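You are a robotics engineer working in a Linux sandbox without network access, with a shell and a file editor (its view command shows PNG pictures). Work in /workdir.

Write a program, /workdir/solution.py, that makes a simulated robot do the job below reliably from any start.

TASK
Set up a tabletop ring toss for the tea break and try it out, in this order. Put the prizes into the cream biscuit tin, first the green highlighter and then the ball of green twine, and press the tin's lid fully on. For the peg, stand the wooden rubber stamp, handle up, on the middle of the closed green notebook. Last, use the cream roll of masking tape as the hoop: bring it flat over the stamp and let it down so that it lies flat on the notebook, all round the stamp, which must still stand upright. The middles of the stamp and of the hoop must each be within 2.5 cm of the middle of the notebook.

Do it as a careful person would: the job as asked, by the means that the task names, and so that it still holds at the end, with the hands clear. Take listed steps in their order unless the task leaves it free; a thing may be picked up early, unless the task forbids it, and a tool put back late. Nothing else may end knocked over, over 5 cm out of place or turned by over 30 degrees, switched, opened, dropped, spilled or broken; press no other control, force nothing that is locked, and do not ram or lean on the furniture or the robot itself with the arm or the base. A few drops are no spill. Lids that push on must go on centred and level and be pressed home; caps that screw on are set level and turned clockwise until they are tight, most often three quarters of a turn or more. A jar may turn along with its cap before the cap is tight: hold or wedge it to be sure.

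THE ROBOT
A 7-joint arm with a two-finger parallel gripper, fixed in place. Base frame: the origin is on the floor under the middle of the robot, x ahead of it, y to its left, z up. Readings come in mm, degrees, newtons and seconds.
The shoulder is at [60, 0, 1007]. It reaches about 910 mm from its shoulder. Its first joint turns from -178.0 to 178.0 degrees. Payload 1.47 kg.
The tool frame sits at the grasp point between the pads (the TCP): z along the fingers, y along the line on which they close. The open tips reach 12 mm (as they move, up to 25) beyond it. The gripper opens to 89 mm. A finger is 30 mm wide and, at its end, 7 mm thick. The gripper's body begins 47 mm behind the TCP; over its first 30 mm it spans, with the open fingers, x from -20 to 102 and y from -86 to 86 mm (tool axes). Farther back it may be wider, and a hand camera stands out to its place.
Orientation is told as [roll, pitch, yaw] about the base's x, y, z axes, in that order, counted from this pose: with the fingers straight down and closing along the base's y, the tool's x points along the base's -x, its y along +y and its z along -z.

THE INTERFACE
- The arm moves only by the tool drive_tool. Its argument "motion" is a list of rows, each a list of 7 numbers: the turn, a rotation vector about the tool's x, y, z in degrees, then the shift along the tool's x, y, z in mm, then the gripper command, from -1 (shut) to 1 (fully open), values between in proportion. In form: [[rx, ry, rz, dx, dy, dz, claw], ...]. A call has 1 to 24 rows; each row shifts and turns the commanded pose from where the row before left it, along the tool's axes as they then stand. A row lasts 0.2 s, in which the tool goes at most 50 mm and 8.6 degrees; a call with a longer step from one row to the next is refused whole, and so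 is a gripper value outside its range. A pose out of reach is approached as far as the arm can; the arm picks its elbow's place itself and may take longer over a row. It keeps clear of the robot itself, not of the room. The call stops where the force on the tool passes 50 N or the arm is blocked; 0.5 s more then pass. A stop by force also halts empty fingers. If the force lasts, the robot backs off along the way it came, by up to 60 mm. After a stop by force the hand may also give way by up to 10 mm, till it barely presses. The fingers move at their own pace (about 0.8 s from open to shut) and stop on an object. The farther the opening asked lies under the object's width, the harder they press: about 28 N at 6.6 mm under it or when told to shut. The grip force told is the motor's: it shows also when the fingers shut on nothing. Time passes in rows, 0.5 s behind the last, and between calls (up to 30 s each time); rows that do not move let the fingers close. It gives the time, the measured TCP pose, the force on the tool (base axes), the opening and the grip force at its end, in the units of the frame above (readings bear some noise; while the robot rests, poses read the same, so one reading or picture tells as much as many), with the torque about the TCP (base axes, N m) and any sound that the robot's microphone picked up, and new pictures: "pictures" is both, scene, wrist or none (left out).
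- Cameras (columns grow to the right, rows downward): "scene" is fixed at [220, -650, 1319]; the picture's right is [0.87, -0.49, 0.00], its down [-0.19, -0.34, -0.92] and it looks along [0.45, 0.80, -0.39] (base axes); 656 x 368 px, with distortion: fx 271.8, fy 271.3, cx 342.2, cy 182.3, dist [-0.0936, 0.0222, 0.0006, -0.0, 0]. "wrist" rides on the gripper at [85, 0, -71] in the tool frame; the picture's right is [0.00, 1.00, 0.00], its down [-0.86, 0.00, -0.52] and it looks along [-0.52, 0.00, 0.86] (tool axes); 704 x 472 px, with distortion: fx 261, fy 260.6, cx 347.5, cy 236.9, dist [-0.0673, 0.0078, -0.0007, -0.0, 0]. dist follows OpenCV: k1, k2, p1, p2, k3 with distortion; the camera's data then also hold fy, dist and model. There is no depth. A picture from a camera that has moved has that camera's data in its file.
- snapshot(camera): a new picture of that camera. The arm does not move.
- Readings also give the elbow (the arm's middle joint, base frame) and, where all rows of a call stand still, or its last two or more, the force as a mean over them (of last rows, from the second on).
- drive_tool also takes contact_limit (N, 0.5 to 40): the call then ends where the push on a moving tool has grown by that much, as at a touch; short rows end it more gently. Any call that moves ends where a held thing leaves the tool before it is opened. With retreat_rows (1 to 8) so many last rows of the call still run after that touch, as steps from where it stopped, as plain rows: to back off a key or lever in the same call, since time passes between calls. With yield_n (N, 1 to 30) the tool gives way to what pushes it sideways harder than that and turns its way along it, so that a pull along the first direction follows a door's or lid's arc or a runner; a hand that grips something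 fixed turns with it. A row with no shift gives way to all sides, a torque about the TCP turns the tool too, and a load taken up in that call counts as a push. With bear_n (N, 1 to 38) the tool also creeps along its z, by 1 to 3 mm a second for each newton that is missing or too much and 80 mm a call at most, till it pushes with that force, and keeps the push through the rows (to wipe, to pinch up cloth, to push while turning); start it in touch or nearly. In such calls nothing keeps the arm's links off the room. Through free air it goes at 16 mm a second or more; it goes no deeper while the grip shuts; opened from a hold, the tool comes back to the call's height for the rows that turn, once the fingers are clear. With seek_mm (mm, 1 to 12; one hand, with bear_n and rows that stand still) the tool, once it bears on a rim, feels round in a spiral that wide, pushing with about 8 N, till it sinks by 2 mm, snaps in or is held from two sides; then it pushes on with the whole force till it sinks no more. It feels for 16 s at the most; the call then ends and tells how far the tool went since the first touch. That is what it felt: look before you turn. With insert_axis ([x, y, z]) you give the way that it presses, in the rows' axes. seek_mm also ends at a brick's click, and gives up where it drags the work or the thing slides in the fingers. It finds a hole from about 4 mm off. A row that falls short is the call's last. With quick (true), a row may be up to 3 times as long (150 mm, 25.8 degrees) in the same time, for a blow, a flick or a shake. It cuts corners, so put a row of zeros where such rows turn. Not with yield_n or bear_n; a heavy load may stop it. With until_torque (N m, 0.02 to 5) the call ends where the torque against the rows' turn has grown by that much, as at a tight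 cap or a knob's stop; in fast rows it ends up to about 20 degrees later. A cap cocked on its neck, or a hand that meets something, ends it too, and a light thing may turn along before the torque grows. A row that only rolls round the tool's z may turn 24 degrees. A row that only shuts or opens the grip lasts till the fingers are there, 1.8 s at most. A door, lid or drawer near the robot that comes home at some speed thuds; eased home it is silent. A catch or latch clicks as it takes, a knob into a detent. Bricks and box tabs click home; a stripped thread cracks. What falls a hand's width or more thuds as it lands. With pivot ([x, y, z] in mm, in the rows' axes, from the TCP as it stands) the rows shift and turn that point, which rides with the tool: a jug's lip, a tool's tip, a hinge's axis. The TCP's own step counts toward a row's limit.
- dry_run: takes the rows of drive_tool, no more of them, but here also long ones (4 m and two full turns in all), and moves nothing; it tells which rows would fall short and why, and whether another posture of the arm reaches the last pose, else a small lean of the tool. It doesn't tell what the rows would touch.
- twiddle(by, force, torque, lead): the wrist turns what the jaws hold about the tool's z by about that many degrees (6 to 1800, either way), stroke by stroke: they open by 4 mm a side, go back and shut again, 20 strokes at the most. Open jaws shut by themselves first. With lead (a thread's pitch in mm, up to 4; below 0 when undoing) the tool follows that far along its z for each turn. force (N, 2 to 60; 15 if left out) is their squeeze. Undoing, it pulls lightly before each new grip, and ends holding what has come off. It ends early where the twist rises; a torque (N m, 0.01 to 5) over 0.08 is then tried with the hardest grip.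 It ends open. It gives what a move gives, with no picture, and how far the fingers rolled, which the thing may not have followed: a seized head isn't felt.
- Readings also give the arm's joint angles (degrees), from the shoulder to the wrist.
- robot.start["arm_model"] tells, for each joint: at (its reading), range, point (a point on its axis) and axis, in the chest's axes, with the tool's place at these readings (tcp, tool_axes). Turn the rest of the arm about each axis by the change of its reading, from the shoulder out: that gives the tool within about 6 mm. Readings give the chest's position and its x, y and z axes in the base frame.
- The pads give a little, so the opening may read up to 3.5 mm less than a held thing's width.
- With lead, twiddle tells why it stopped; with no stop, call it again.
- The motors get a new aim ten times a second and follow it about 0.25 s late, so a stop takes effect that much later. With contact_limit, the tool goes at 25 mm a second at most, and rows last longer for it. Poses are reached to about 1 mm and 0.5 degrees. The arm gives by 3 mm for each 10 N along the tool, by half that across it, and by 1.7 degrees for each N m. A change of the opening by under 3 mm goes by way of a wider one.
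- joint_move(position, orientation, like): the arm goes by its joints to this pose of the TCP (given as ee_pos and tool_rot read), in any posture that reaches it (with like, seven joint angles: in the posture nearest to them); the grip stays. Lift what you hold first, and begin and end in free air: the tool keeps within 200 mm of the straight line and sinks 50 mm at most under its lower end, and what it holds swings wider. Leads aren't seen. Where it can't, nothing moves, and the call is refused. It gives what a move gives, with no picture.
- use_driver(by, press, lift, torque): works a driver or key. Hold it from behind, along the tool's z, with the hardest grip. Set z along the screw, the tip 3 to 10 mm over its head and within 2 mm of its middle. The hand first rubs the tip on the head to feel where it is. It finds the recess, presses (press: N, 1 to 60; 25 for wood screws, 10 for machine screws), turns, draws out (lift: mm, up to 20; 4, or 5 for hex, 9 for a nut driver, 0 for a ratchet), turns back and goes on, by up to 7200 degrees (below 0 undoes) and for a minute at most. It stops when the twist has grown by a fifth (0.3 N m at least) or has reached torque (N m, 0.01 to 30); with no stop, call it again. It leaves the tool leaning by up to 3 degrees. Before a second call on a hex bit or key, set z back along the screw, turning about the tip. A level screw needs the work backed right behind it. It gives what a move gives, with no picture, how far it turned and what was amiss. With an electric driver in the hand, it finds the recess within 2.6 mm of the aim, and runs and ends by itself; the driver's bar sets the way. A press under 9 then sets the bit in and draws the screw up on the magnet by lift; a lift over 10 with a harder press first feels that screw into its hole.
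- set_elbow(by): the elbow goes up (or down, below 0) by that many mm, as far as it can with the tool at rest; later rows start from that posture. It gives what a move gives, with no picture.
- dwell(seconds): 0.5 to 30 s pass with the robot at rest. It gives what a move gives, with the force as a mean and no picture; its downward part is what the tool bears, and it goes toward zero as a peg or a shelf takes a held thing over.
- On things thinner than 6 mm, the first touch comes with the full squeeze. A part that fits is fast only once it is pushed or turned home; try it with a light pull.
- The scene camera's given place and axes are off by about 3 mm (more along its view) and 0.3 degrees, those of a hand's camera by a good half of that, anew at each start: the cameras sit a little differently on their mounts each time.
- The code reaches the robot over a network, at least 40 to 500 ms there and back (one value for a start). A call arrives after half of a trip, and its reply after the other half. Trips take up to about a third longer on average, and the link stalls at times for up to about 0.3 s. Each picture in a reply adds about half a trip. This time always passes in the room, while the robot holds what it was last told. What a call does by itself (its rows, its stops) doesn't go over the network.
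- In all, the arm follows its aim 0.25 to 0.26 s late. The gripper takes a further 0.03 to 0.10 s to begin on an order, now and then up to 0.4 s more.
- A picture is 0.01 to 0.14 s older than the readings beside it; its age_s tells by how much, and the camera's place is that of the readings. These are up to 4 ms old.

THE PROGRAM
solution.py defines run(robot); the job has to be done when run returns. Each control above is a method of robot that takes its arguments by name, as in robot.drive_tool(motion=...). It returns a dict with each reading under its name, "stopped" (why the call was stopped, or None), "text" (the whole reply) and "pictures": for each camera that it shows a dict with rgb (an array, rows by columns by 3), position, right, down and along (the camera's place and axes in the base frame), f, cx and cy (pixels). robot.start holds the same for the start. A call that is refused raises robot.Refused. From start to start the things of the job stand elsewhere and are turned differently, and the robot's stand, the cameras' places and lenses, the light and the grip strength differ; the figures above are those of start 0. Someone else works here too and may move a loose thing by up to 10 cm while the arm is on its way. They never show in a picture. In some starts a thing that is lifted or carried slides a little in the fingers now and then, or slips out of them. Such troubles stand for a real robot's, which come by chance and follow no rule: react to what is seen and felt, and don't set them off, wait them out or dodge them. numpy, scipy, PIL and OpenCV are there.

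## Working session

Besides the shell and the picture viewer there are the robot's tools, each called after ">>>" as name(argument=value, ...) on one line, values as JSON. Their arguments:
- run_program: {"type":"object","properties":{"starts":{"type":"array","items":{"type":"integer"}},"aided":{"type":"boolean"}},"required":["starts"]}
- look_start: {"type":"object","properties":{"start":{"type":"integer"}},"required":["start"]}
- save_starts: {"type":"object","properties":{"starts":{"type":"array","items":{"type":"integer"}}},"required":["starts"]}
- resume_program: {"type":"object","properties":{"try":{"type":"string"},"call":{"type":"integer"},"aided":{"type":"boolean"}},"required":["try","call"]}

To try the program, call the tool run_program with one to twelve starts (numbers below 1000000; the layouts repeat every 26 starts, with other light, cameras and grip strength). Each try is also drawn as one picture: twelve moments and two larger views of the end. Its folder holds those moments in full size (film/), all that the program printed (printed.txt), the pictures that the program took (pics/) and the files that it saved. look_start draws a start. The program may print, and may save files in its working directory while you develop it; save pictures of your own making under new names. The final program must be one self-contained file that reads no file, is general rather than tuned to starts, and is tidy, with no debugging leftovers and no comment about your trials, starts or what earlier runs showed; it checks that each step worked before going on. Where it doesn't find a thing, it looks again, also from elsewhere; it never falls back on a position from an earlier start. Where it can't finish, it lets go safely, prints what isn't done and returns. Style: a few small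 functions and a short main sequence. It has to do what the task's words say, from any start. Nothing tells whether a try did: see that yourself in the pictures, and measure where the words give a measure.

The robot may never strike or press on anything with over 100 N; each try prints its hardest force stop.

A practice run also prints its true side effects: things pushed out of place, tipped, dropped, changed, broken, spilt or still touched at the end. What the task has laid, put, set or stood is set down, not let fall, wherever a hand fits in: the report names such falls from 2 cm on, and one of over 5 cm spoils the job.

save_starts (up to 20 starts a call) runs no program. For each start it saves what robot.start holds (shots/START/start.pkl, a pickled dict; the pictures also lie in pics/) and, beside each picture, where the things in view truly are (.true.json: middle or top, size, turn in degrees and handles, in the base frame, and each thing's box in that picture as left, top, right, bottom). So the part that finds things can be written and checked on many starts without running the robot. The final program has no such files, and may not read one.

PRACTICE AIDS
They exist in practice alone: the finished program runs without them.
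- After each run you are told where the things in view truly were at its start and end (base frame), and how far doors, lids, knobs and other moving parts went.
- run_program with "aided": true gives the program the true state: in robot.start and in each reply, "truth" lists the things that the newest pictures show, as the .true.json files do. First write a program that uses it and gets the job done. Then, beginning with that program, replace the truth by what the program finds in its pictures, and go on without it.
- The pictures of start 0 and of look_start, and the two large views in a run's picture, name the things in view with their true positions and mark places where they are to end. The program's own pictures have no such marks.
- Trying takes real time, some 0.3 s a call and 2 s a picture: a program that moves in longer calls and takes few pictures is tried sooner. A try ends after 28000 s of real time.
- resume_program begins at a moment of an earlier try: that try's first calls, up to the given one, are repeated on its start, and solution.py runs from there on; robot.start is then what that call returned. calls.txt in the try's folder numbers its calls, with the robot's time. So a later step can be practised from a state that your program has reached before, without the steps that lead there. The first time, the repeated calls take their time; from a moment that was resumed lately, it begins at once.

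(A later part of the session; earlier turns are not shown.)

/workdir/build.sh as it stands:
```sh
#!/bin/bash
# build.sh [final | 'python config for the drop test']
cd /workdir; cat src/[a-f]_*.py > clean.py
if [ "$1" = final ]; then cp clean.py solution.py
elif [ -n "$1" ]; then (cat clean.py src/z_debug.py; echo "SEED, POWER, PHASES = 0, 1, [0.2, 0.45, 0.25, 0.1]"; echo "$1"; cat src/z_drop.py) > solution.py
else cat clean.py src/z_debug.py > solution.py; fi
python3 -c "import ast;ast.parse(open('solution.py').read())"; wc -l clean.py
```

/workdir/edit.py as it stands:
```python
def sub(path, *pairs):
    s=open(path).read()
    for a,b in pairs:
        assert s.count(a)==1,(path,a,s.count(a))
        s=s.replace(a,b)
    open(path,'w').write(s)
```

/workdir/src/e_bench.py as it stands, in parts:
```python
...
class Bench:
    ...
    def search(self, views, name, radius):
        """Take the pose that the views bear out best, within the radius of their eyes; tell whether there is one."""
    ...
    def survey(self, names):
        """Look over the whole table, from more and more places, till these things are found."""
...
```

```bash
cd /workdir && cat src/c_arm.py src/d_plans.py
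```

```text
# ---------------------------------------------------------------- the arm

class Mishap(Exception):
    """Something went wrong that another attempt may put right."""


class Missing(Mishap):
    """A thing wasn't seen from anywhere."""


def high_pose(azimuth, aside=0.0, lean=31.0):
    """A tool pose high over the near edge of the table."""
    return Pose(at_height(SHOULDER + level(azimuth) * 420, TABLE + 420), attitude(azimuth + aside, lean))


def looking_pose(point, height):
    """A tool pose that looks down on the point; far out, it keeps back from what stands behind."""
    radii, radius, heading = (320, 520, 700, 850), apart(point, SHOULDER), bearing(point)
    axes = attitude(heading, np.interp(radius, radii, (5, 18, 31, 45)))
    eye = at_height(point, TABLE + height) - level(heading) * np.interp(radius, radii, (-60, 20, 50, 90))
    return Pose(eye - axes @ CAMERA, axes)


def route(start, goal):
    """Poses along the straight line between these two, turning the way that doesn't wind up the wrist."""
    first, last = (wrap(tool_heading(pose.R) - bearing(pose.p)) + bearing(pose.p) for pose in (start, goal))
    rest = turn_between(turn(UP * (last - first)) @ start.R, goal.R)
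    count = int(max(np.linalg.norm(goal.p - start.p) / 40, np.hypot(last - first, np.linalg.norm(rest)) / 7.5)) + 1
    return [Pose(start.p + (goal.p - start.p) * part, turn(UP * (last - first) * part) @ start.R @ turn(rest * part))
            for part in np.linspace(0, 1, count + 1)]


class Arm:
    """Moves given in the base frame, and pictures from the wrist."""

    def __init__(self, robot):
        self.robot, self.reading = robot, robot.start
        self.gains = white_balance(robot.start["pictures"]["wrist"])
        self.opening, self.heard_snap = FULL_OPENING, False

    @property
    def pose(self):
        axes = Rotation.from_euler("xyz", self.reading["tool_rot"], degrees=True).as_matrix() @ TOOL_ZERO
        return Pose(np.array(self.reading["ee_pos"]), axes)

    @property
    def width(self):
        return self.reading["gripper_width"]

    @property
    def wound_up(self):
        joints = self.reading["joint angles"]
        return max(abs(joints[2]), abs(joints[4]), abs(joints[6])) > 80 or joints[5] < 0

    def view(self):
        return View(self.robot.snapshot(camera="wrist")["pictures"]["wrist"], self.gains, self.pose, self.width)

    def drive(self, rows, **options):
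        """Run the rows; tell whether they ran to their end."""
        claw = 2 * self.opening / FULL_OPENING - 1
        self.reading = self.robot.drive_tool(motion=[[*map(float, row), claw] for row in rows], **options)
        self.heard_snap |= bool(re.search("heard:.*snap", self.reading["text"]))
        return not self.reading["stopped"]

    def grip(self, opening):
        self.opening = opening
        self.drive([np.zeros(6)])

    def follow(self, poses, step, **options):
        """Go through the poses in straight lines; tell whether nothing stopped the tool."""
        rows, last = [], self.pose
        for pose in poses:
            shift, swing = pose.p - last.p, turn_between(last.R, pose.R)
            count = int(max(np.linalg.norm(shift) / step, np.linalg.norm(swing) / 8)) + 1
            rows += [[*swing / count, *(shift / count @ last.R @ turn(swing * k / count))] for k in range(count)]
            last = pose
        return all(self.drive(rows[k:k + 24], **options) for k in range(0, len(rows), 24))

    def go(self, *poses, step=45.0):
        """Move through free air, and make sure of arriving."""
        for path in (poses, poses[-1:]):
            if not alike(self.pose, poses[-1], 1.8, 1.2) and not self.follow(path, step):
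                raise Mishap(self.reading["stopped"])
        if not alike(self.pose, poses[-1], 6, 3):
            raise Mishap("the arm fell short")

    def come_down(self, pose, step=5.0, limit=4.0, axis=UP):
        """Line up over the pose and sink to it along the axis, or till something is touched; give the way left."""
        self.go(pose.shifted(axis * (axis @ (self.pose.p - pose.p))))
        self.follow([pose], step, contact_limit=limit)
        return axis @ (self.pose.p - pose.p)

    def press(self, force):
        """Feel round for a fit below the tool and push it home."""
        self.drive(np.zeros((2, 6)), bear_n=force, seek_mm=7, insert_axis=(-UP @ self.pose.R).tolist())

    def unwind(self):
        """Take up a relaxed posture, with every joint far from its stops."""
        azimuth = float(np.clip(bearing(self.pose.p), -15, 55))
        pose = high_pose(azimuth)
        if self.pose.p[2] < TABLE + 300:
            self.follow([Pose(pose.p, self.pose.R)], 45)
        angles = Rotation.from_matrix(pose.R @ TOOL_ZERO).as_euler("xyz", degrees=True)
        try:
            self.reading = self.robot.joint_move(position=pose.p.tolist(), orientation=angles.tolist(),
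                                                 like=[azimuth, -30, 0, 120, 0, 55, 0])
        except self.robot.Refused:
            self.follow([pose], 45)


# ---------------------------------------------------------------- grasps and goals
# A grasp is a pose of the tool, a goal a pose of the thing; each comes with a penalty.

def pinch(point, heading, lean, width, lowest):
    """The tool pose whose pads cover the point, with their lower corner at the height lowest."""
    axes = attitude(heading, lean)
    depth = (point[2] - lowest - 15 * abs(axes[2, 0])) / -axes[2, 2]
    return Pose(point + axes[:, 2] * (depth - tip_reach(width)), axes)


def outward(pose):
    """The heading away from the robot, in the thing's own frame."""
    return heading_of(level(bearing(pose.p)) @ pose.R)


def highlighter_grasps(pose):
    heading = heading_of(pose.R[:, 0])
    return [(pinch(pose.apply([shift, 0, 8.5]), heading + flip, lean, 17, pose.p[2] + 2), abs(shift) / 3 + abs(lean - 12) / 3)
            for flip, lean, shift in product((0, 180), (-10, 0, 10, 20, 30), range(-45, 46, 15))]


def twine_grasps(pose):
    middle = pose.apply([0, 0, 35])
    headings = heading_of(pose.R[:, 2]) + np.arange(0, 360, 90) if toppled(pose.R) else bearing(middle) + np.arange(-120, 121, 15)
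    return [(Pose(middle + UP * height, attitude(heading, lean)), abs(lean - 15) / 4 + height - 8)
            for heading, lean, height in product(headings, (-15, -5, 5, 15, 25), (8, 16))]


def lid_grasps(pose):
    return [(pose @ pinch(28 * UP, outward(pose) + aside, lean, 20, 19), abs(lean - 16) / 2)
            for aside, lean in product(range(-90, 91, 30), (-10, 0, 10, 18, 23))]


def stamp_grasps(pose):
    knob = pose.apply([0, 0, 62])
    if toppled(pose.R):
        return [(pinch(knob + attitude(heading + askew, lean)[:, 0] * lean / 6, heading + askew, lean, 31, knob[2] - 13), abs(askew))
                for heading, askew, lean in product(heading_of(pose.R[:, 2]) + [0, 180], (-22, 0, 22), (-28, -20, 0, 10, 25, 45, 52))]
    return [(Pose(knob, attitude(bearing(knob) + aside, lean)) @ Pose(-8 * UP, np.eye(3)), abs(aside) / 10 + (lean - 30) / 5)
            for aside, lean in product(range(-30, 31, 15), (30, 40, 50))]


def tape_grasps(pose):
    return [(pose @ pinch(20 * UP + level(heading + 90) * side, heading, 40, 21, 3), 0)
            for heading, side in product(outward(pose) + np.arange(-120, 121, 15), (-45.5, 45.5))]


def all_round(axes=np.eye(3)):
    return [turn(UP * yaw) @ axes for yaw in range(0, 360, 15)]


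def highlighter_goals(poses, hold):
    """To one side of the tin, which leaves room for the twine."""
    middle = poses["tin"].p + UP * TIN_FLOOR
    return [(Pose(middle + axes @ [ahead, side, 0], axes), abs(ahead) / 10 + (25 - abs(side)) / 2)
            for axes, ahead, side in product(all_round(), (-22, -11, 0, 11, 22), (-25, -18, 18, 25))]


def twine_goals(poses, hold):
    """On the tin's floor beside the highlighter, so that the lid can shut."""
    across = poses["highlighter"].R[:, 1]
    aside = (poses["highlighter"].p - poses["tin"].p) @ across
    middle = poses["tin"].p + UP * (TIN_FLOOR + 35) - across * np.copysign(np.clip(58 - abs(aside), 15, 48), aside)
    return [(Pose(middle - axes[:, 2] * 35, axes), 0) for axes in all_round(poses["twine"].R)]


def lid_goals(poses, hold):
    return [(Pose(poses["tin"].p + UP * (TIN_RIM - LID_SKIRT), axes), 0) for axes in all_round()]


def stamp_goals(poses, hold):
    """Upright, its long side pointing a way along which the hand can later bring the tape.

    A toppled stamp may instead be laid there with its handle toward the robot, to be stood up with a new grasp.
    """
    middle, rest = poses["notebook"].p + UP * NOTEBOOK_TOP, poses["stamp"].R
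    goals = [(Pose(middle, axes), min(strain(Pose(middle, attitude(heading_of(axes[:, 0]) + flip, 40))) for flip in (0, 180)))
             for axes in all_round()]
    if toppled(rest):
        goals += [(Pose(middle + UP * foot_height(KINDS["stamp"], rest) - level(heading_of(axes[:, 2])) * 30, axes),
                   30 + strain(Pose(middle, attitude(heading_of(-axes[:, 2]), 45)))) for axes in all_round(rest)]
    return goals


def tape_goals(poses, hold):
    """With the finger that is inside the roll beside the stamp's long side."""
    stamp = poses["stamp"]
    yaw = heading_of(stamp.R[:, 0]) - tool_heading(hold.R.T)
    return [(Pose(stamp.p, turn(UP * (yaw + flip + askew))), abs(askew)) for flip, askew in product((0, 180), (-12, 0, 12))]


# base: what the thing is put on; width: the opening that holds it; opening, release: those before and after;
# swing: about how far it may turn between the pads.
Handling = namedtuple("Handling", "base width opening release swing grasps goals")
HANDLING = {
    "highlighter": Handling("tin", 16, 34, 28, 2, highlighter_grasps, highlighter_goals),
    "twine": Handling("tin", 72, FULL_OPENING, 84, 0.01, twine_grasps, twine_goals),
    "lid": Handling("tin", 21, 44, 44, 8, lid_grasps, lid_goals),
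    "stamp": Handling("notebook", 31, 55, 44, 8, stamp_grasps, stamp_goals),
    "tape": Handling("stamp", 21, 44, 30, 8, tape_grasps, tape_goals),
}


def strain(tool):
    """A penalty for a tool pose that stretches, folds or twists the arm, or juts out over the back of the table."""
    flange = tool.apply(-247 * UP) - SHOULDER
    along = flange @ tool.R[:, 2]
    wrist = np.hypot(along, np.sqrt(max(flange @ flange - along**2, 0)) - 76)
    twist = abs(wrap(tool_heading(tool.R) - bearing(tool.p)))
    slant = np.degrees(np.arccos(np.clip(-tool.R[2, 2], -1, 1)))
    jut = apart(tool.apply(HAND_CORNERS).T, SHOULDER).max() - max(660, apart(tool.p, SHOULDER) + 50)
    return (max(0, wrist - 600) + max(0, 230 - wrist) / 2 + max(0, twist - 100) + (twist / 35) ** 2
            + max(0, slant - 50) / 2 + max(0, jut) / 2)


def crowding(tool, opening, obstacles):
    """A penalty for a hand that, sinking to this pose, passes near the obstacle points or the table."""
    low, high = np.array(finger_boxes(opening) + HAND_BOXES, float).transpose(2, 0, 1)
    near = obstacles[np.linalg.norm(obstacles - tool.p, axis=1) < 220]
    points = np.vstack([near - UP * rise for rise in range(0, 76, 15)])
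    points = tool.inverse().apply(points[points[:, 2] > tool.p[2] - 45])[:, None]
    beyond = np.maximum(low - points, points - high)
    gaps = np.linalg.norm(np.maximum(beyond, 0), axis=2) + np.minimum(beyond.max(axis=2), 0)
    return max(0, 11 - gaps.min(initial=tool.apply(HAND_CORNERS)[:, 2].min() - TABLE - 15)) ** 2 / 2


def easiest(options, *extras):
    """The cost and index of about the best of the (tool pose, penalty) options; each extra(tool) adds to the cost."""
    best = (np.inf, None)
    for cost, index in sorted((penalty + strain(tool), index) for index, (tool, penalty) in enumerate(options)):
        for extra in extras:
            if cost > best[0] - 2:
                break
            cost += extra(options[index][0])
        else:
            best = min(best, (cost, index))
    return best
```

```bash
cd /workdir && cat src/e_bench.py src/f_steps.py src/z_debug.py
```

```text
# ---------------------------------------------------------------- finding, picking and placing

SURVEYS = ([(-15,), (20,), (55,)], [(-15, -45, 50), (5, 0, 50), (35, 0, 50), (55, 45, 50)], [(-5, 0, 10), (20, 0, 10), (45, 0, 10)])
EMPTY_HEIGHT, LOADED_HEIGHT = TABLE + 120, TABLE + 45  # the least heights at which the hand moves about


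class Bench:
    """Where the things are, and the ways to handle them."""

    def __init__(self, robot):
        self.arm = Arm(robot)
        self.poses, self.homes = {}, {}  # where each thing is, and where it was first picked up
        self.fresh = set()  # the things that the latest close look has confirmed
        self.fallen = set()  # the things that lie where they fell
        self.held, self.hold = None, None  # the thing in the hand, and its pose in the tool frame
        self.tried = []  # the grasps begun so far

    # Moving about

    def lifted(self, tool):
        """The tool pose, raised till the hand and its load clear the things on the table."""
        points = tool.apply(np.vstack([HAND_CORNERS, [25 * UP]] + ([self.hold.apply(body(self.held))] if self.held else [])))
        lift = max(0, (LOADED_HEIGHT if self.held else EMPTY_HEIGHT) - points[:, 2].min())
        for name in self.poses.keys() - {self.held}:
            thing = self.poses[name].apply(body(name))
            middle = thing.mean(axis=0)
            near = apart(points.T, middle) < apart(thing.T, middle).max() + 45
            lift = max(lift, thing[:, 2].max() + 28 - points[near, 2].min(initial=np.inf))
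        return tool.shifted(UP * lift)

    def rise(self):
        self.arm.go(self.lifted(self.arm.pose), step=25)

    def travel(self, goal):
        """Go to above the goal, over whatever lies on the way."""
        self.arm.go(*map(self.lifted, route(self.lifted(self.arm.pose), self.lifted(goal))))

    # Finding things

    def floor(self, name, point):
        """The height of what the thing would lie on at this point."""
        others = {other: pose.inverse().apply(point) for other, pose in self.poses.items() if other != name}
        if name in ("tin", "notebook"):
            return TABLE
        if "lid" in others and np.hypot(*others["lid"][:2]) < 100:
            return self.poses["lid"].p[2] + LID_SKIRT + 1
        if "tin" in others and np.hypot(*others["tin"][:2]) < 98:
            return TABLE + (TIN_RIM - LID_SKIRT if name == "lid" else TIN_FLOOR)
        if "notebook" in others and all(abs(others["notebook"][:2]) < (77, 105)):
            return TABLE + NOTEBOOK_TOP
        return TABLE

    def refit(self, view, name):
        """Correct the thing's pose a little; give the fit's score, or 0 if the view doesn't show it there."""
        last = self.poses[name]
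        seen = fit_lying(view, KINDS[name], last)
        if seen.score > 0.62 and seen.share > 0.2 and apart(seen.pose.p, last.p) < 18:
            self.poses[name] = seen.pose
            return seen.score
        return 0

    def search(self, views, name, radius):
        """Take the pose that the views bear out best, within the radius of their eyes; tell whether there is one."""
        kind = KINDS[name]
        floors = {TABLE} | {self.floor(name, pose.p) for pose in self.poses.values()}
        seen = [fit_lying(view, kind, guess) for view, rest, floor in product(views, kind.rests, floors)
                for guess in guesses(view, kind, rest, floor, radius) if abs(self.floor(name, guess.p) - floor) < 1]
        if name in self.poses:
            seen += [fit_lying(view, kind, self.poses[name]) for view in views]
        if kind.skin is not None and name in self.homes and not any(each.score > 0.85 for each in seen):
            seen += [fit_lying(view, kind, guess) for view, floor in product(views, floors)
                     for guess in propped_guesses(view, kind, floor, min(radius, 350))]
        score, pose = max(((support(views, kind, each.pose), each.pose) for each in seen if each.score > 0.6 and each.share > 0.4),
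                          key=lambda item: item[0], default=(0, None))
        if score > 0.62:
            self.poses[name] = pose
        return score > 0.62

    def survey(self, names):
        """Look over the whole table, from more and more places, till these things are found."""
        self.arm.opening, self.fresh = FULL_OPENING, set()
        for places in SURVEYS:
            views = []
            for place in sorted(places, reverse=bool(bearing(self.arm.pose.p) > 20)):
                self.travel(high_pose(*place))
                views.append(self.arm.view())
            names = [name for name in names if not self.search(views, name, 600)]
            if not names:
                return
        raise Missing("can't find the " + " or the ".join(names))

    def find(self, name):
        """Make sure from close by where the thing is, and those that lie with it."""
        for _ in range(5):
            if name in self.fresh:
                return
            if name not in self.poses:
                self.survey([other for other in KINDS if other not in self.poses])
            point, self.arm.opening = self.poses[name].p, FULL_OPENING
            self.travel(looking_pose(point, 320 if self.fallen else 250))
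            view = self.arm.view()
            scores = {other: self.refit(view, other) for other, pose in self.poses.items() if apart(pose.p, point) < 70}
            self.fresh = set(filter(scores.get, scores))
            for other in self.fallen - self.fresh - {name}:
                self.search([view], other, 240)
            if scores[name] < 0.85 and not self.search([view], name, 120 if scores[name] else 240) and not scores[name]:
                self.survey([name])
        raise Mishap(f"can't make out the {name}")

    # Planning

    def obstacles(self, floor, *ignored):
        points = np.vstack([pose.apply(body(name)) for name, pose in self.poses.items() if name not in ignored])
        return points[points[:, 2] > floor + 1]

    def placings(self, name, hold):
        """The tool poses, with penalties, that bring the thing to its goals when it is held like this."""
        return [(goal @ hold.inverse(), penalty) for goal, penalty in HANDLING[name].goals(self.poses, hold)]

    def best_placing(self, name, hold):
        handling = HANDLING[name]
        obstacles = self.obstacles(TABLE + NOTEBOOK_TOP, name, "stamp" if name == "tape" else name)
        return easiest(self.placings(name, hold), lambda tool: crowding(tool, handling.release, obstacles))

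    def room(self, name, grasp):
        """The penalty for what is near a hand at this grasp, and the opening to come with: a narrow one in a tight spot."""
        obstacles = self.obstacles(self.poses[name].apply(body(name))[:, 2].min(), name)
        return min((crowding(grasp, opening, obstacles) + penalty, opening)
                   for opening, penalty in ((HANDLING[name].opening, 0), (HANDLING[name].release, 10)))

    def best_grasp(self, name):
        pose = self.poses[name]
        return easiest(HANDLING[name].grasps(pose),
                       lambda tool: 6 * sum(alike(tool, earlier, 12, angle) for earlier, angle in product(self.tried, (5, 25))),
                       lambda tool: self.room(name, tool)[0],
                       lambda tool: self.best_placing(name, tool.inverse() @ pose)[0])

    # Picking up

    def aim_at(self, name, choice):
        """The chosen grasp, corrected by a new picture."""
        if not self.refit(self.arm.view(), name):
            raise Mishap(f"the {name} is no longer where it was")
        return HANDLING[name].grasps(self.poses[name])[choice][0]

    def pick(self, name):
        handling, arm = HANDLING[name], self.arm
        _, choice = self.best_grasp(name)
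        grasp = handling.grasps(self.poses[name])[choice][0]
        axis = UP if toppled(self.poses[name].R) else self.poses[name].R[:, 2]
        _, opening = self.room(name, grasp)
        self.tried.append(grasp)
        self.fallen.discard(name)
        arm.opening, self.fresh = opening, set()
        if arm.wound_up:
            arm.unwind()
        self.travel(grasp)
        if arm.come_down(self.aim_at(name, choice).shifted(axis * 25), axis=axis) > 5:
            raise Mishap(f"the way down to the {name} isn't free")
        arm.come_down(self.aim_at(name, choice), step=3, axis=axis)
        if not alike(arm.pose, self.aim_at(name, choice), 6, 5):
            raise Mishap(f"the fingers aren't round the {name}")
        arm.grip(0)
        if abs(arm.width - handling.width) > 5:
            arm.grip(opening)
            raise Mishap(f"the fingers didn't get hold of the {name}")
        self.held, self.hold = name, arm.pose.inverse() @ self.poses[name]
        self.homes.setdefault(name, self.poses[name])
        self.rise()

    # Setting down

    def gripping(self):
        return bool(self.held) and self.arm.width > HANDLING[self.held].width - 8

    def check_load(self):
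        """See how the load sits in the fingers now, and that its base is still in place."""
        name, base, tool = self.held, HANDLING[self.held].base, self.arm.pose
        if not self.gripping():
            raise Mishap(f"the {name} slipped out of the fingers")
        view, expected = self.arm.view(), tool @ self.hold
        seen = fit_held(view, KINDS[name], tool, self.hold, HANDLING[name].swing)
        if seen.score < 0.5:
            raise Mishap(f"can't see how the {name} is held")
        self.hold = tool.inverse() @ Pose(at_height(seen.pose.p, expected.p[2]), seen.pose.R)
        if name != "lid" and not self.refit(view, base):
            raise Mishap(f"the {base} is no longer where it was")

    def bring(self):
        """Carry the load over its goal and line it up just above; give the tool pose that sets it down."""
        _, choice = self.best_placing(self.held, self.hold)
        for _ in range(3):
            self.travel(self.placings(self.held, self.hold)[choice][0])
            self.check_load()
            aim = self.placings(self.held, self.hold)[choice][0]
            unhindered = self.arm.come_down(aim.shifted(UP * 30)) < 4
            self.check_load()
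            better = self.placings(self.held, self.hold)[choice][0]
            if unhindered and alike(aim, better, 12, 8):
                return better
        raise Mishap(f"the way down isn't free for the {self.held}")

    def touch_down(self, aim):
        """Sink gently till the load is borne; give how far above the aim that was."""
        return self.arm.come_down(aim.shifted(UP * -12), step=1.5, limit=2.5) - 12

    def let_go(self, pose):
        """Open the fingers on the load, which now has about this pose, and draw back upward."""
        name, self.held = self.held, None
        self.poses[name] = pose
        self.arm.grip(HANDLING[name].release)
        self.rise()

    def place(self):
        for _ in range(3):
            aim = self.bring()
            if -8 < self.touch_down(aim) < 12 and self.gripping():
                return self.let_go(aim @ self.hold)
        raise Mishap(f"the {self.held} doesn't come to rest at the right height")

    def put_back(self):
        """Set the load down where it was first picked up."""
        name, home = self.held, self.homes[self.held]
        rest = self.poses[name].R if toppled(self.poses[name].R) else np.eye(3)
        point = at_height(home.p, TABLE + foot_height(KINDS[name], rest))
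        options = [(Pose(point, axes) @ self.hold.inverse(), 10 * abs(axes[:, 0] @ home.R[:, 1])) for axes in all_round(rest)]
        obstacles = self.obstacles(TABLE, name)
        aim = options[easiest(options, lambda tool: crowding(tool, HANDLING[name].release, obstacles))[1]][0]
        self.travel(aim)
        self.arm.come_down(aim.shifted(UP * 20))
        self.touch_down(aim)
        self.let_go(aim @ self.hold)

    def recover(self):
        """After a mishap: set down what is still held, note what has fallen, and free the arm."""
        with suppress(Mishap):
            if self.gripping():
                self.put_back()
        if self.gripping():
            self.arm.follow([Pose(at_height(self.arm.pose.p, TABLE), self.arm.pose.R)], 3, contact_limit=2.5)
            self.arm.grip(HANDLING[self.held].release)
        if self.held:
            name, self.held, point = self.held, None, self.arm.pose.apply(self.hold.p)
            self.poses[name] = Pose(at_height(point, self.floor(name, point)), np.eye(3))
            self.fallen.add(name)
        self.fresh = set()
        with suppress(Mishap):
            self.rise()
        self.arm.unwind()


# ---------------------------------------------------------------- the job

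def move(bench, name, in_place):
    """Set the thing down on its base unless that has been done; tell whether it is seen there afterwards."""
    def seen_in_place():
        bench.find(HANDLING[name].base)
        bench.find(name)
        return in_place(bench.poses[name], bench.poses)

    # What has fallen into its place is taken up and set down properly, if the hand fits in.
    if seen_in_place() and (name not in bench.fallen or bench.best_grasp(name)[0] > 90):
        return True
    bench.pick(name)
    bench.place()
    return seen_in_place()


def in_tin(pose, poses):
    return apart(pose.p, poses["tin"].p) < 80 and pose.p[2] < TABLE + 45


def near_tin(bench, name, distance):
    return apart(bench.poses[name].p, bench.poses["tin"].p) < distance


def on_middle(pose, poses, tolerance=12):
    return apart(pose.p, poses["notebook"].p) < tolerance and tilt(pose) < 4


def round_stamp(pose, poses):
    return apart(pose.p, poses["stamp"].p) < 20 and on_middle(pose, poses, 20) and on_middle(poses["stamp"], poses, 20)


def stow_highlighter(bench):
    return move(bench, "highlighter", in_tin)


def stow_twine(bench):
    return (near_tin(bench, "twine", 80) or stow_highlighter(bench)) and move(bench, "twine", in_tin)


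def close_tin(bench):
    arm = bench.arm
    if not near_tin(bench, "lid", 175):
        bench.find("tin")
    bench.find("lid")
    bench.pick("lid")
    aim = bench.bring()
    bench.touch_down(aim)
    arm.heard_snap = False
    for force in (20, 30):
        arm.press(force)
        bench.check_load()
        if arm.heard_snap or arm.pose.p[2] > aim.p[2] + 5 or tilt(arm.pose @ bench.hold) > 3:
            break
    if not (arm.heard_snap or abs(arm.pose.p[2] - aim.p[2]) < 3 and tilt(arm.pose @ bench.hold) < 2):
        raise Mishap("the lid doesn't go home")
    bench.let_go(Pose(at_height(arm.pose.apply(bench.hold.p), TABLE + TIN_RIM - LID_SKIRT), np.eye(3)))
    return True


def stand_stamp(bench):
    return move(bench, "stamp", on_middle)


def ring_stamp(bench):
    """Lay the tape round the stamp; if that has been upset, take the tape away and stand it up again."""
    bench.find("notebook")
    if "stamp" in bench.fresh and on_middle(bench.poses["stamp"], bench.poses, 16):
        return move(bench, "tape", round_stamp)
    bench.find("tape")
    if "tape" in bench.homes and apart(bench.poses["tape"].p, bench.homes["tape"].p) > 30:
        bench.pick("tape")
        bench.put_back()
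    return stand_stamp(bench) and move(bench, "tape", round_stamp)


STEPS = {
    "put the highlighter into the tin": stow_highlighter,
    "put the twine into the tin": stow_twine,
    "press the lid on": close_tin,
    "stand the stamp on the notebook": stand_stamp,
    "lay the tape round the stamp": ring_stamp,
}


def persist(bench, step, attempts=20, searches=3):
    """Try the step till it is seen to have worked; tell whether it did."""
    while attempts and searches:
        attempts -= 1
        try:
            if step(bench):
                return True
        except (Mishap, bench.arm.robot.Refused) as mishap:
            print("Mishap:", mishap)
            searches -= isinstance(mishap, Missing)
            bench.recover()
    return False


def run(robot):
    bench = Bench(robot)
    bench.arm.unwind()
    to_do = list(STEPS)
    while to_do and persist(bench, STEPS[to_do[0]]):
        to_do.pop(0)
    print("Not done: " + "; ".join(to_do) if to_do else "The ring toss is set up and tried out.")


# ---- development logging
import pickle as _pickle, time as _time, traceback as _tb, inspect as _inspect
_OUT, _LOG = open("out.txt", "w"), []
def _say(*a): print(*a, file=_OUT, flush=True)
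_KNOWN = ('time_s','ee_pos','tool_rot','wrist_force','ft_torque','gripper_width','finger_force','joint angles','elbow','chest position','chest axes',"joints allow a turn about the tool's z of",'truth')
def _where(): return ">".join(f.function for f in _inspect.stack(0)[2:7][::-1] if f.function not in ("<genexpr>", "wrapped", "follow", "<lambda>", "persist", "run", "_drive", "_view"))
_drive0, _view0, _fit0, _run0 = Arm.drive, Arm.view, fit, run
def _drive(self, rows, **kw):
    ok = _drive0(self, rows, **kw); st = self.reading
    extra = [l[:170] for l in st['text'].split('\n') if l.split(':')[0] not in _KNOWN and 'mean force' not in l and 'changed by as much' not in l]
    _say(f"  t{st['time_s']} {_where()} n{len(rows)} p{st['ee_pos']} F{st['wrist_force']} w{st['gripper_width']} f{st['finger_force']} q{np.round(st['joint angles']).astype(int).tolist()} e{st['elbow'][2]:.0f}", 'STOP' if st['stopped'] else '', extra or '')
    return ok
def _view(self):
    v = _view0(self); _say(f"  VIEW {len(_LOG)} {_where()}")
    _LOG.append((_where(), dict(ee_pos=self.reading['ee_pos'], tool_rot=self.reading['tool_rot'], gripper_width=self.width, gains=self.gains,
                 pictures={'wrist': {k: x for k, x in v.lens.items() if k != 'rgb'}}, png=cv2.imencode('.png', v.lens['rgb'])[1].tobytes(), fits=[])))
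    return v
def _note(caller, kind, start, s):
    n = [n for n in KINDS if KINDS[n] is kind][0]; _LOG[-1][1]['fits'].append((n, s.pose.p, s.pose.R, s.score, s.share))
    _say(f"      {caller} {n} score {s.score:.2f} share {s.share:.2f} at {s.pose.p.round(1)} moved {(s.pose.p - start.p).round(1)} turned {np.linalg.norm(turn_between(start.R, s.pose.R)):.1f} tilt {tilt(s.pose):.1f}")
_lying0, _held0 = fit_lying, fit_held
def fit_lying(view, kind, start):
    s = _lying0(view, kind, start)
    if _inspect.currentframe().f_back.f_code.co_name == "refit": _note("refit", kind, start, s)
    return s
def fit_held(view, kind, tool, hold, swing):
    s = _held0(view, kind, tool, hold, swing); _note("held", kind, tool @ hold, s); return s
Arm.drive, Arm.view = _drive, _view
def _trace(name, show):
    f = getattr(Bench, name)
    def wrapped(self, *a):
        t = _time.process_time(); r = f(self, *a); _say(f"    {name}", show(self, a, r), f"cpu {_time.process_time() - t:.1f}"); return r
    setattr(Bench, name, wrapped)
_trace("search", lambda s, a, r: f"{a[1]} {r} " + (f"{s.poses[a[1]].p.round(1)} tilt {tilt(s.poses[a[1]]):.0f}" if r else ""))
_trace("best_grasp", lambda s, a, r: f"{a[0]} cost {r[0]:.1f} choice {r[1]}")
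_trace("touch_down", lambda s, a, r: f"{s.held} {r:.1f}")
_init0 = Mishap.__init__
def _init(self, *a): _init0(self, *a); _say("MISHAP", *a)
Mishap.__init__ = _init
def run(robot):
    try: _run0(robot)
    except BaseException: _say(_tb.format_exc()); raise
    finally: _pickle.dump(_LOG, open("log.pkl", "wb"))
```

```bash
cd /workdir && python3 - <<'EOF'
from edit import sub
sub('src/e_bench.py',
("""            if scores[name] < 0.85 and not self.search([view], name, 120 if scores[name] else 240) and not scores[name]:
                self.survey([name])
""",
"""            if name in self.fresh and scores[name] < 0.85:
                self.search([view], name, 120)
            elif name not in self.fresh and not self.search([view], name, 240):
                self.survey([name])
"""))
EOF
./build.sh; python3 -m pyflakes clean.py 2>&1 | head; awk 'length > 125 {print FILENAME": "FNR": "length}' src/[a-f]_*.py | wc -l; cat summ.py; cat ev.sh; python3 summ.py 025; ./ev.sh 025_start53 30 200
```

```text
1025 clean.py
python3.13: No module named pyflakes
12
import sys,glob,re,numpy as np
for d in sorted(glob.glob(f'/workdir/runs/{sys.argv[1]}_*'),key=lambda x:int(x.split('start')[-1])):
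    T=open(d+'/out.txt').read().split('\n')
    td=[l.split()[1][:4]+l.split()[2] for l in T if l.startswith('    touch_down')]
    el=min(int(m.group(1)) for l in T for m in [re.search(r' e(\d+) ',l)] if m)
    sc={}
    for l in T:
        m=re.match(r'      (refit|held) (\w+) score ([\d.]+)',l)
        if m and float(m.group(3))>0.45: k=m.group(1)[0]+m.group(2)[:4]; sc[k]=min(sc.get(k,1),float(m.group(3)))
    print(d.split('/')[-1],'elbow',el,'snaps',sum('snap' in l for l in T),'reach',sum('reach' in l for l in T),'td',' '.join(td),'| low',{k:v for k,v in sc.items() if v<0.75})
#!/bin/bash
# ev.sh RUN [n] : the events of a run
grep -E "DROP|MISHAP|TRUE|search|best_grasp|touch_down [a-z]+ |reach|heard|>grip|Trace" runs/$1/out.txt | sed -E 's/ F\[[^]]*\]//; s/out of reach, approached as far as the arm can/REACH/; s/ cpu 0\..//' | uniq | cut -c1-${3:-170} | head -${2:-40}
025_start52 elbow 1170 snaps 1 reach 0 td high0.8 twin-0.0 lid2.9 stam0.1 tape-0.2 | low {}
025_start53 elbow 1155 snaps 1 reach 0 td high2.7 twin0.2 lid1.2 stam0.6 tape-0.0 | low {}
025_start54 elbow 1160 snaps 1 reach 0 td high1.3 twin-1.4 lid15.6 stam1.6 tape-0.0 | low {'rtin': 0.57}
025_start55 elbow 1131 snaps 1 reach 0 td high-0.1 twin-0.0 lid1.1 stam0.2 tape-0.2 | low {}
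025_start56 elbow 1197 snaps 1 reach 0 td high-0.1 twin-0.0 lid12.2 stam1.8 tape0.1 | low {}
025_start57 elbow 1169 snaps 1 reach 0 td high0.6 twin1.9 lid-0.0 stam0.3 tape-0.6 | low {}
025_start58 elbow 1180 snaps 1 reach 0 td high1.4 twin0.0 lid1.3 stam0.2 tape0.2 | low {}
025_start59 elbow 1174 snaps 1 reach 0 td high-0.4 twin0.2 lid1.3 stam0.1 tape-0.4 | low {}
025_start60 elbow 1192 snaps 1 reach 0 td high0.1 twin-0.1 lid13.5 stam3.1 tape7.1 | low {}
    search highlighter True [196.9 428.2 750. ] tilt 0 cpu 1.0
    search twine True [293.3 309.5 750. ] tilt 0 cpu 1.1
    search notebook True [474.8 211.9 750. ] tilt 0 cpu 1.4
    search stamp True [624.9 448.6 750. ] tilt 0 cpu 3.2
    search tin True [465.1 543.2 750. ] tilt 0
    search lid True [169.3 609.2 750. ] tilt 0 cpu 1.1
    search tape True [730.4  31.1 750. ] tilt 0 cpu 1.4
    search tin True [383.6 599.4 750. ] tilt 0
    best_grasp highlighter cost 12.8 choice 17 cpu 1.0
  t44.6 stow_highlighter>move>pick>grip n1 p[191.8, 421.0, 779.9] w16.9 f27.7 q[61, 11, 11, 142, -21, 19, 45] e1282  
    touch_down highlighter 2.7
  t61.7 stow_highlighter>move>place>let_go>grip n1 p[361.3, 586.0, 786.5] w27.6 f0.1 q[42, 49, 23, 81, -5, 50, -74] e1162  
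    best_grasp twine cost 19.3 choice 108 cpu 2.3
  t85.1 stow_twine>move>pick>grip n1 p[294.0, 311.4, 792.1] w72.6 f27.4 q[114, 2, -57, 154, 79, 12, -102] e1299  
    touch_down twine 0.2
  t101.5 stow_twine>move>place>let_go>grip n1 p[407.1, 624.5, 796.3] w84.5 f0.0 q[88, 52, -32, 87, 40, 26, -14] e1155  
    best_grasp lid cost 12.0 choice 29
  t119.9 close_tin>pick>grip n1 p[175.5, 602.8, 799.2] w21.0 f28.4 q[90, 36, -19, 100, 48, 45, -99] e1214  
    touch_down lid 1.2
  t134.3 close_tin>press n2 p[389.8, 594.1, 869.7] w20.9 f27.6 q[71, 44, -24, 77, 46, 62, -94] e1186 STOP ['the tool went since the first touch: [0.2, -0.4, -1.4]', 'heard: snap', 'stopped in row 2: i
  t135.6 close_tin>let_go>grip n1 p[390.1, 594.5, 869.7] w44.0 f0.1 q[71, 44, -24, 77, 46, 62, -94] e1187  
    best_grasp stamp cost 4.9 choice 7
  t155.2 stand_stamp>move>pick>grip n1 p[621.9, 444.8, 818.1] w30.5 f27.7 q[47, 43, -5, 98, 43, -2, -37] e1187  
    touch_down stamp 0.6
  t167.1 stand_stamp>move>place>let_go>grip n1 p[473.5, 207.5, 831.8] w43.6 f0.0 q[-28, 8, 50, 142, 79, 24, -121] e1295  
    best_grasp tape cost 1.8 choice 17
  t190.6 ring_stamp>move>pick>grip n1 p[720.8, 73.7, 782.1] w22.3 f27.6 q[14, 41, -11, 114, -15, -14, 22] e1198  
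    touch_down tape -0.0
  t206.4 ring_stamp>move>place>let_go>grip n1 p[479.4, 257.8, 795.8] w29.9 f0.1 q[109, 42, -63, 142, 21, 1, 53] e1207  
```

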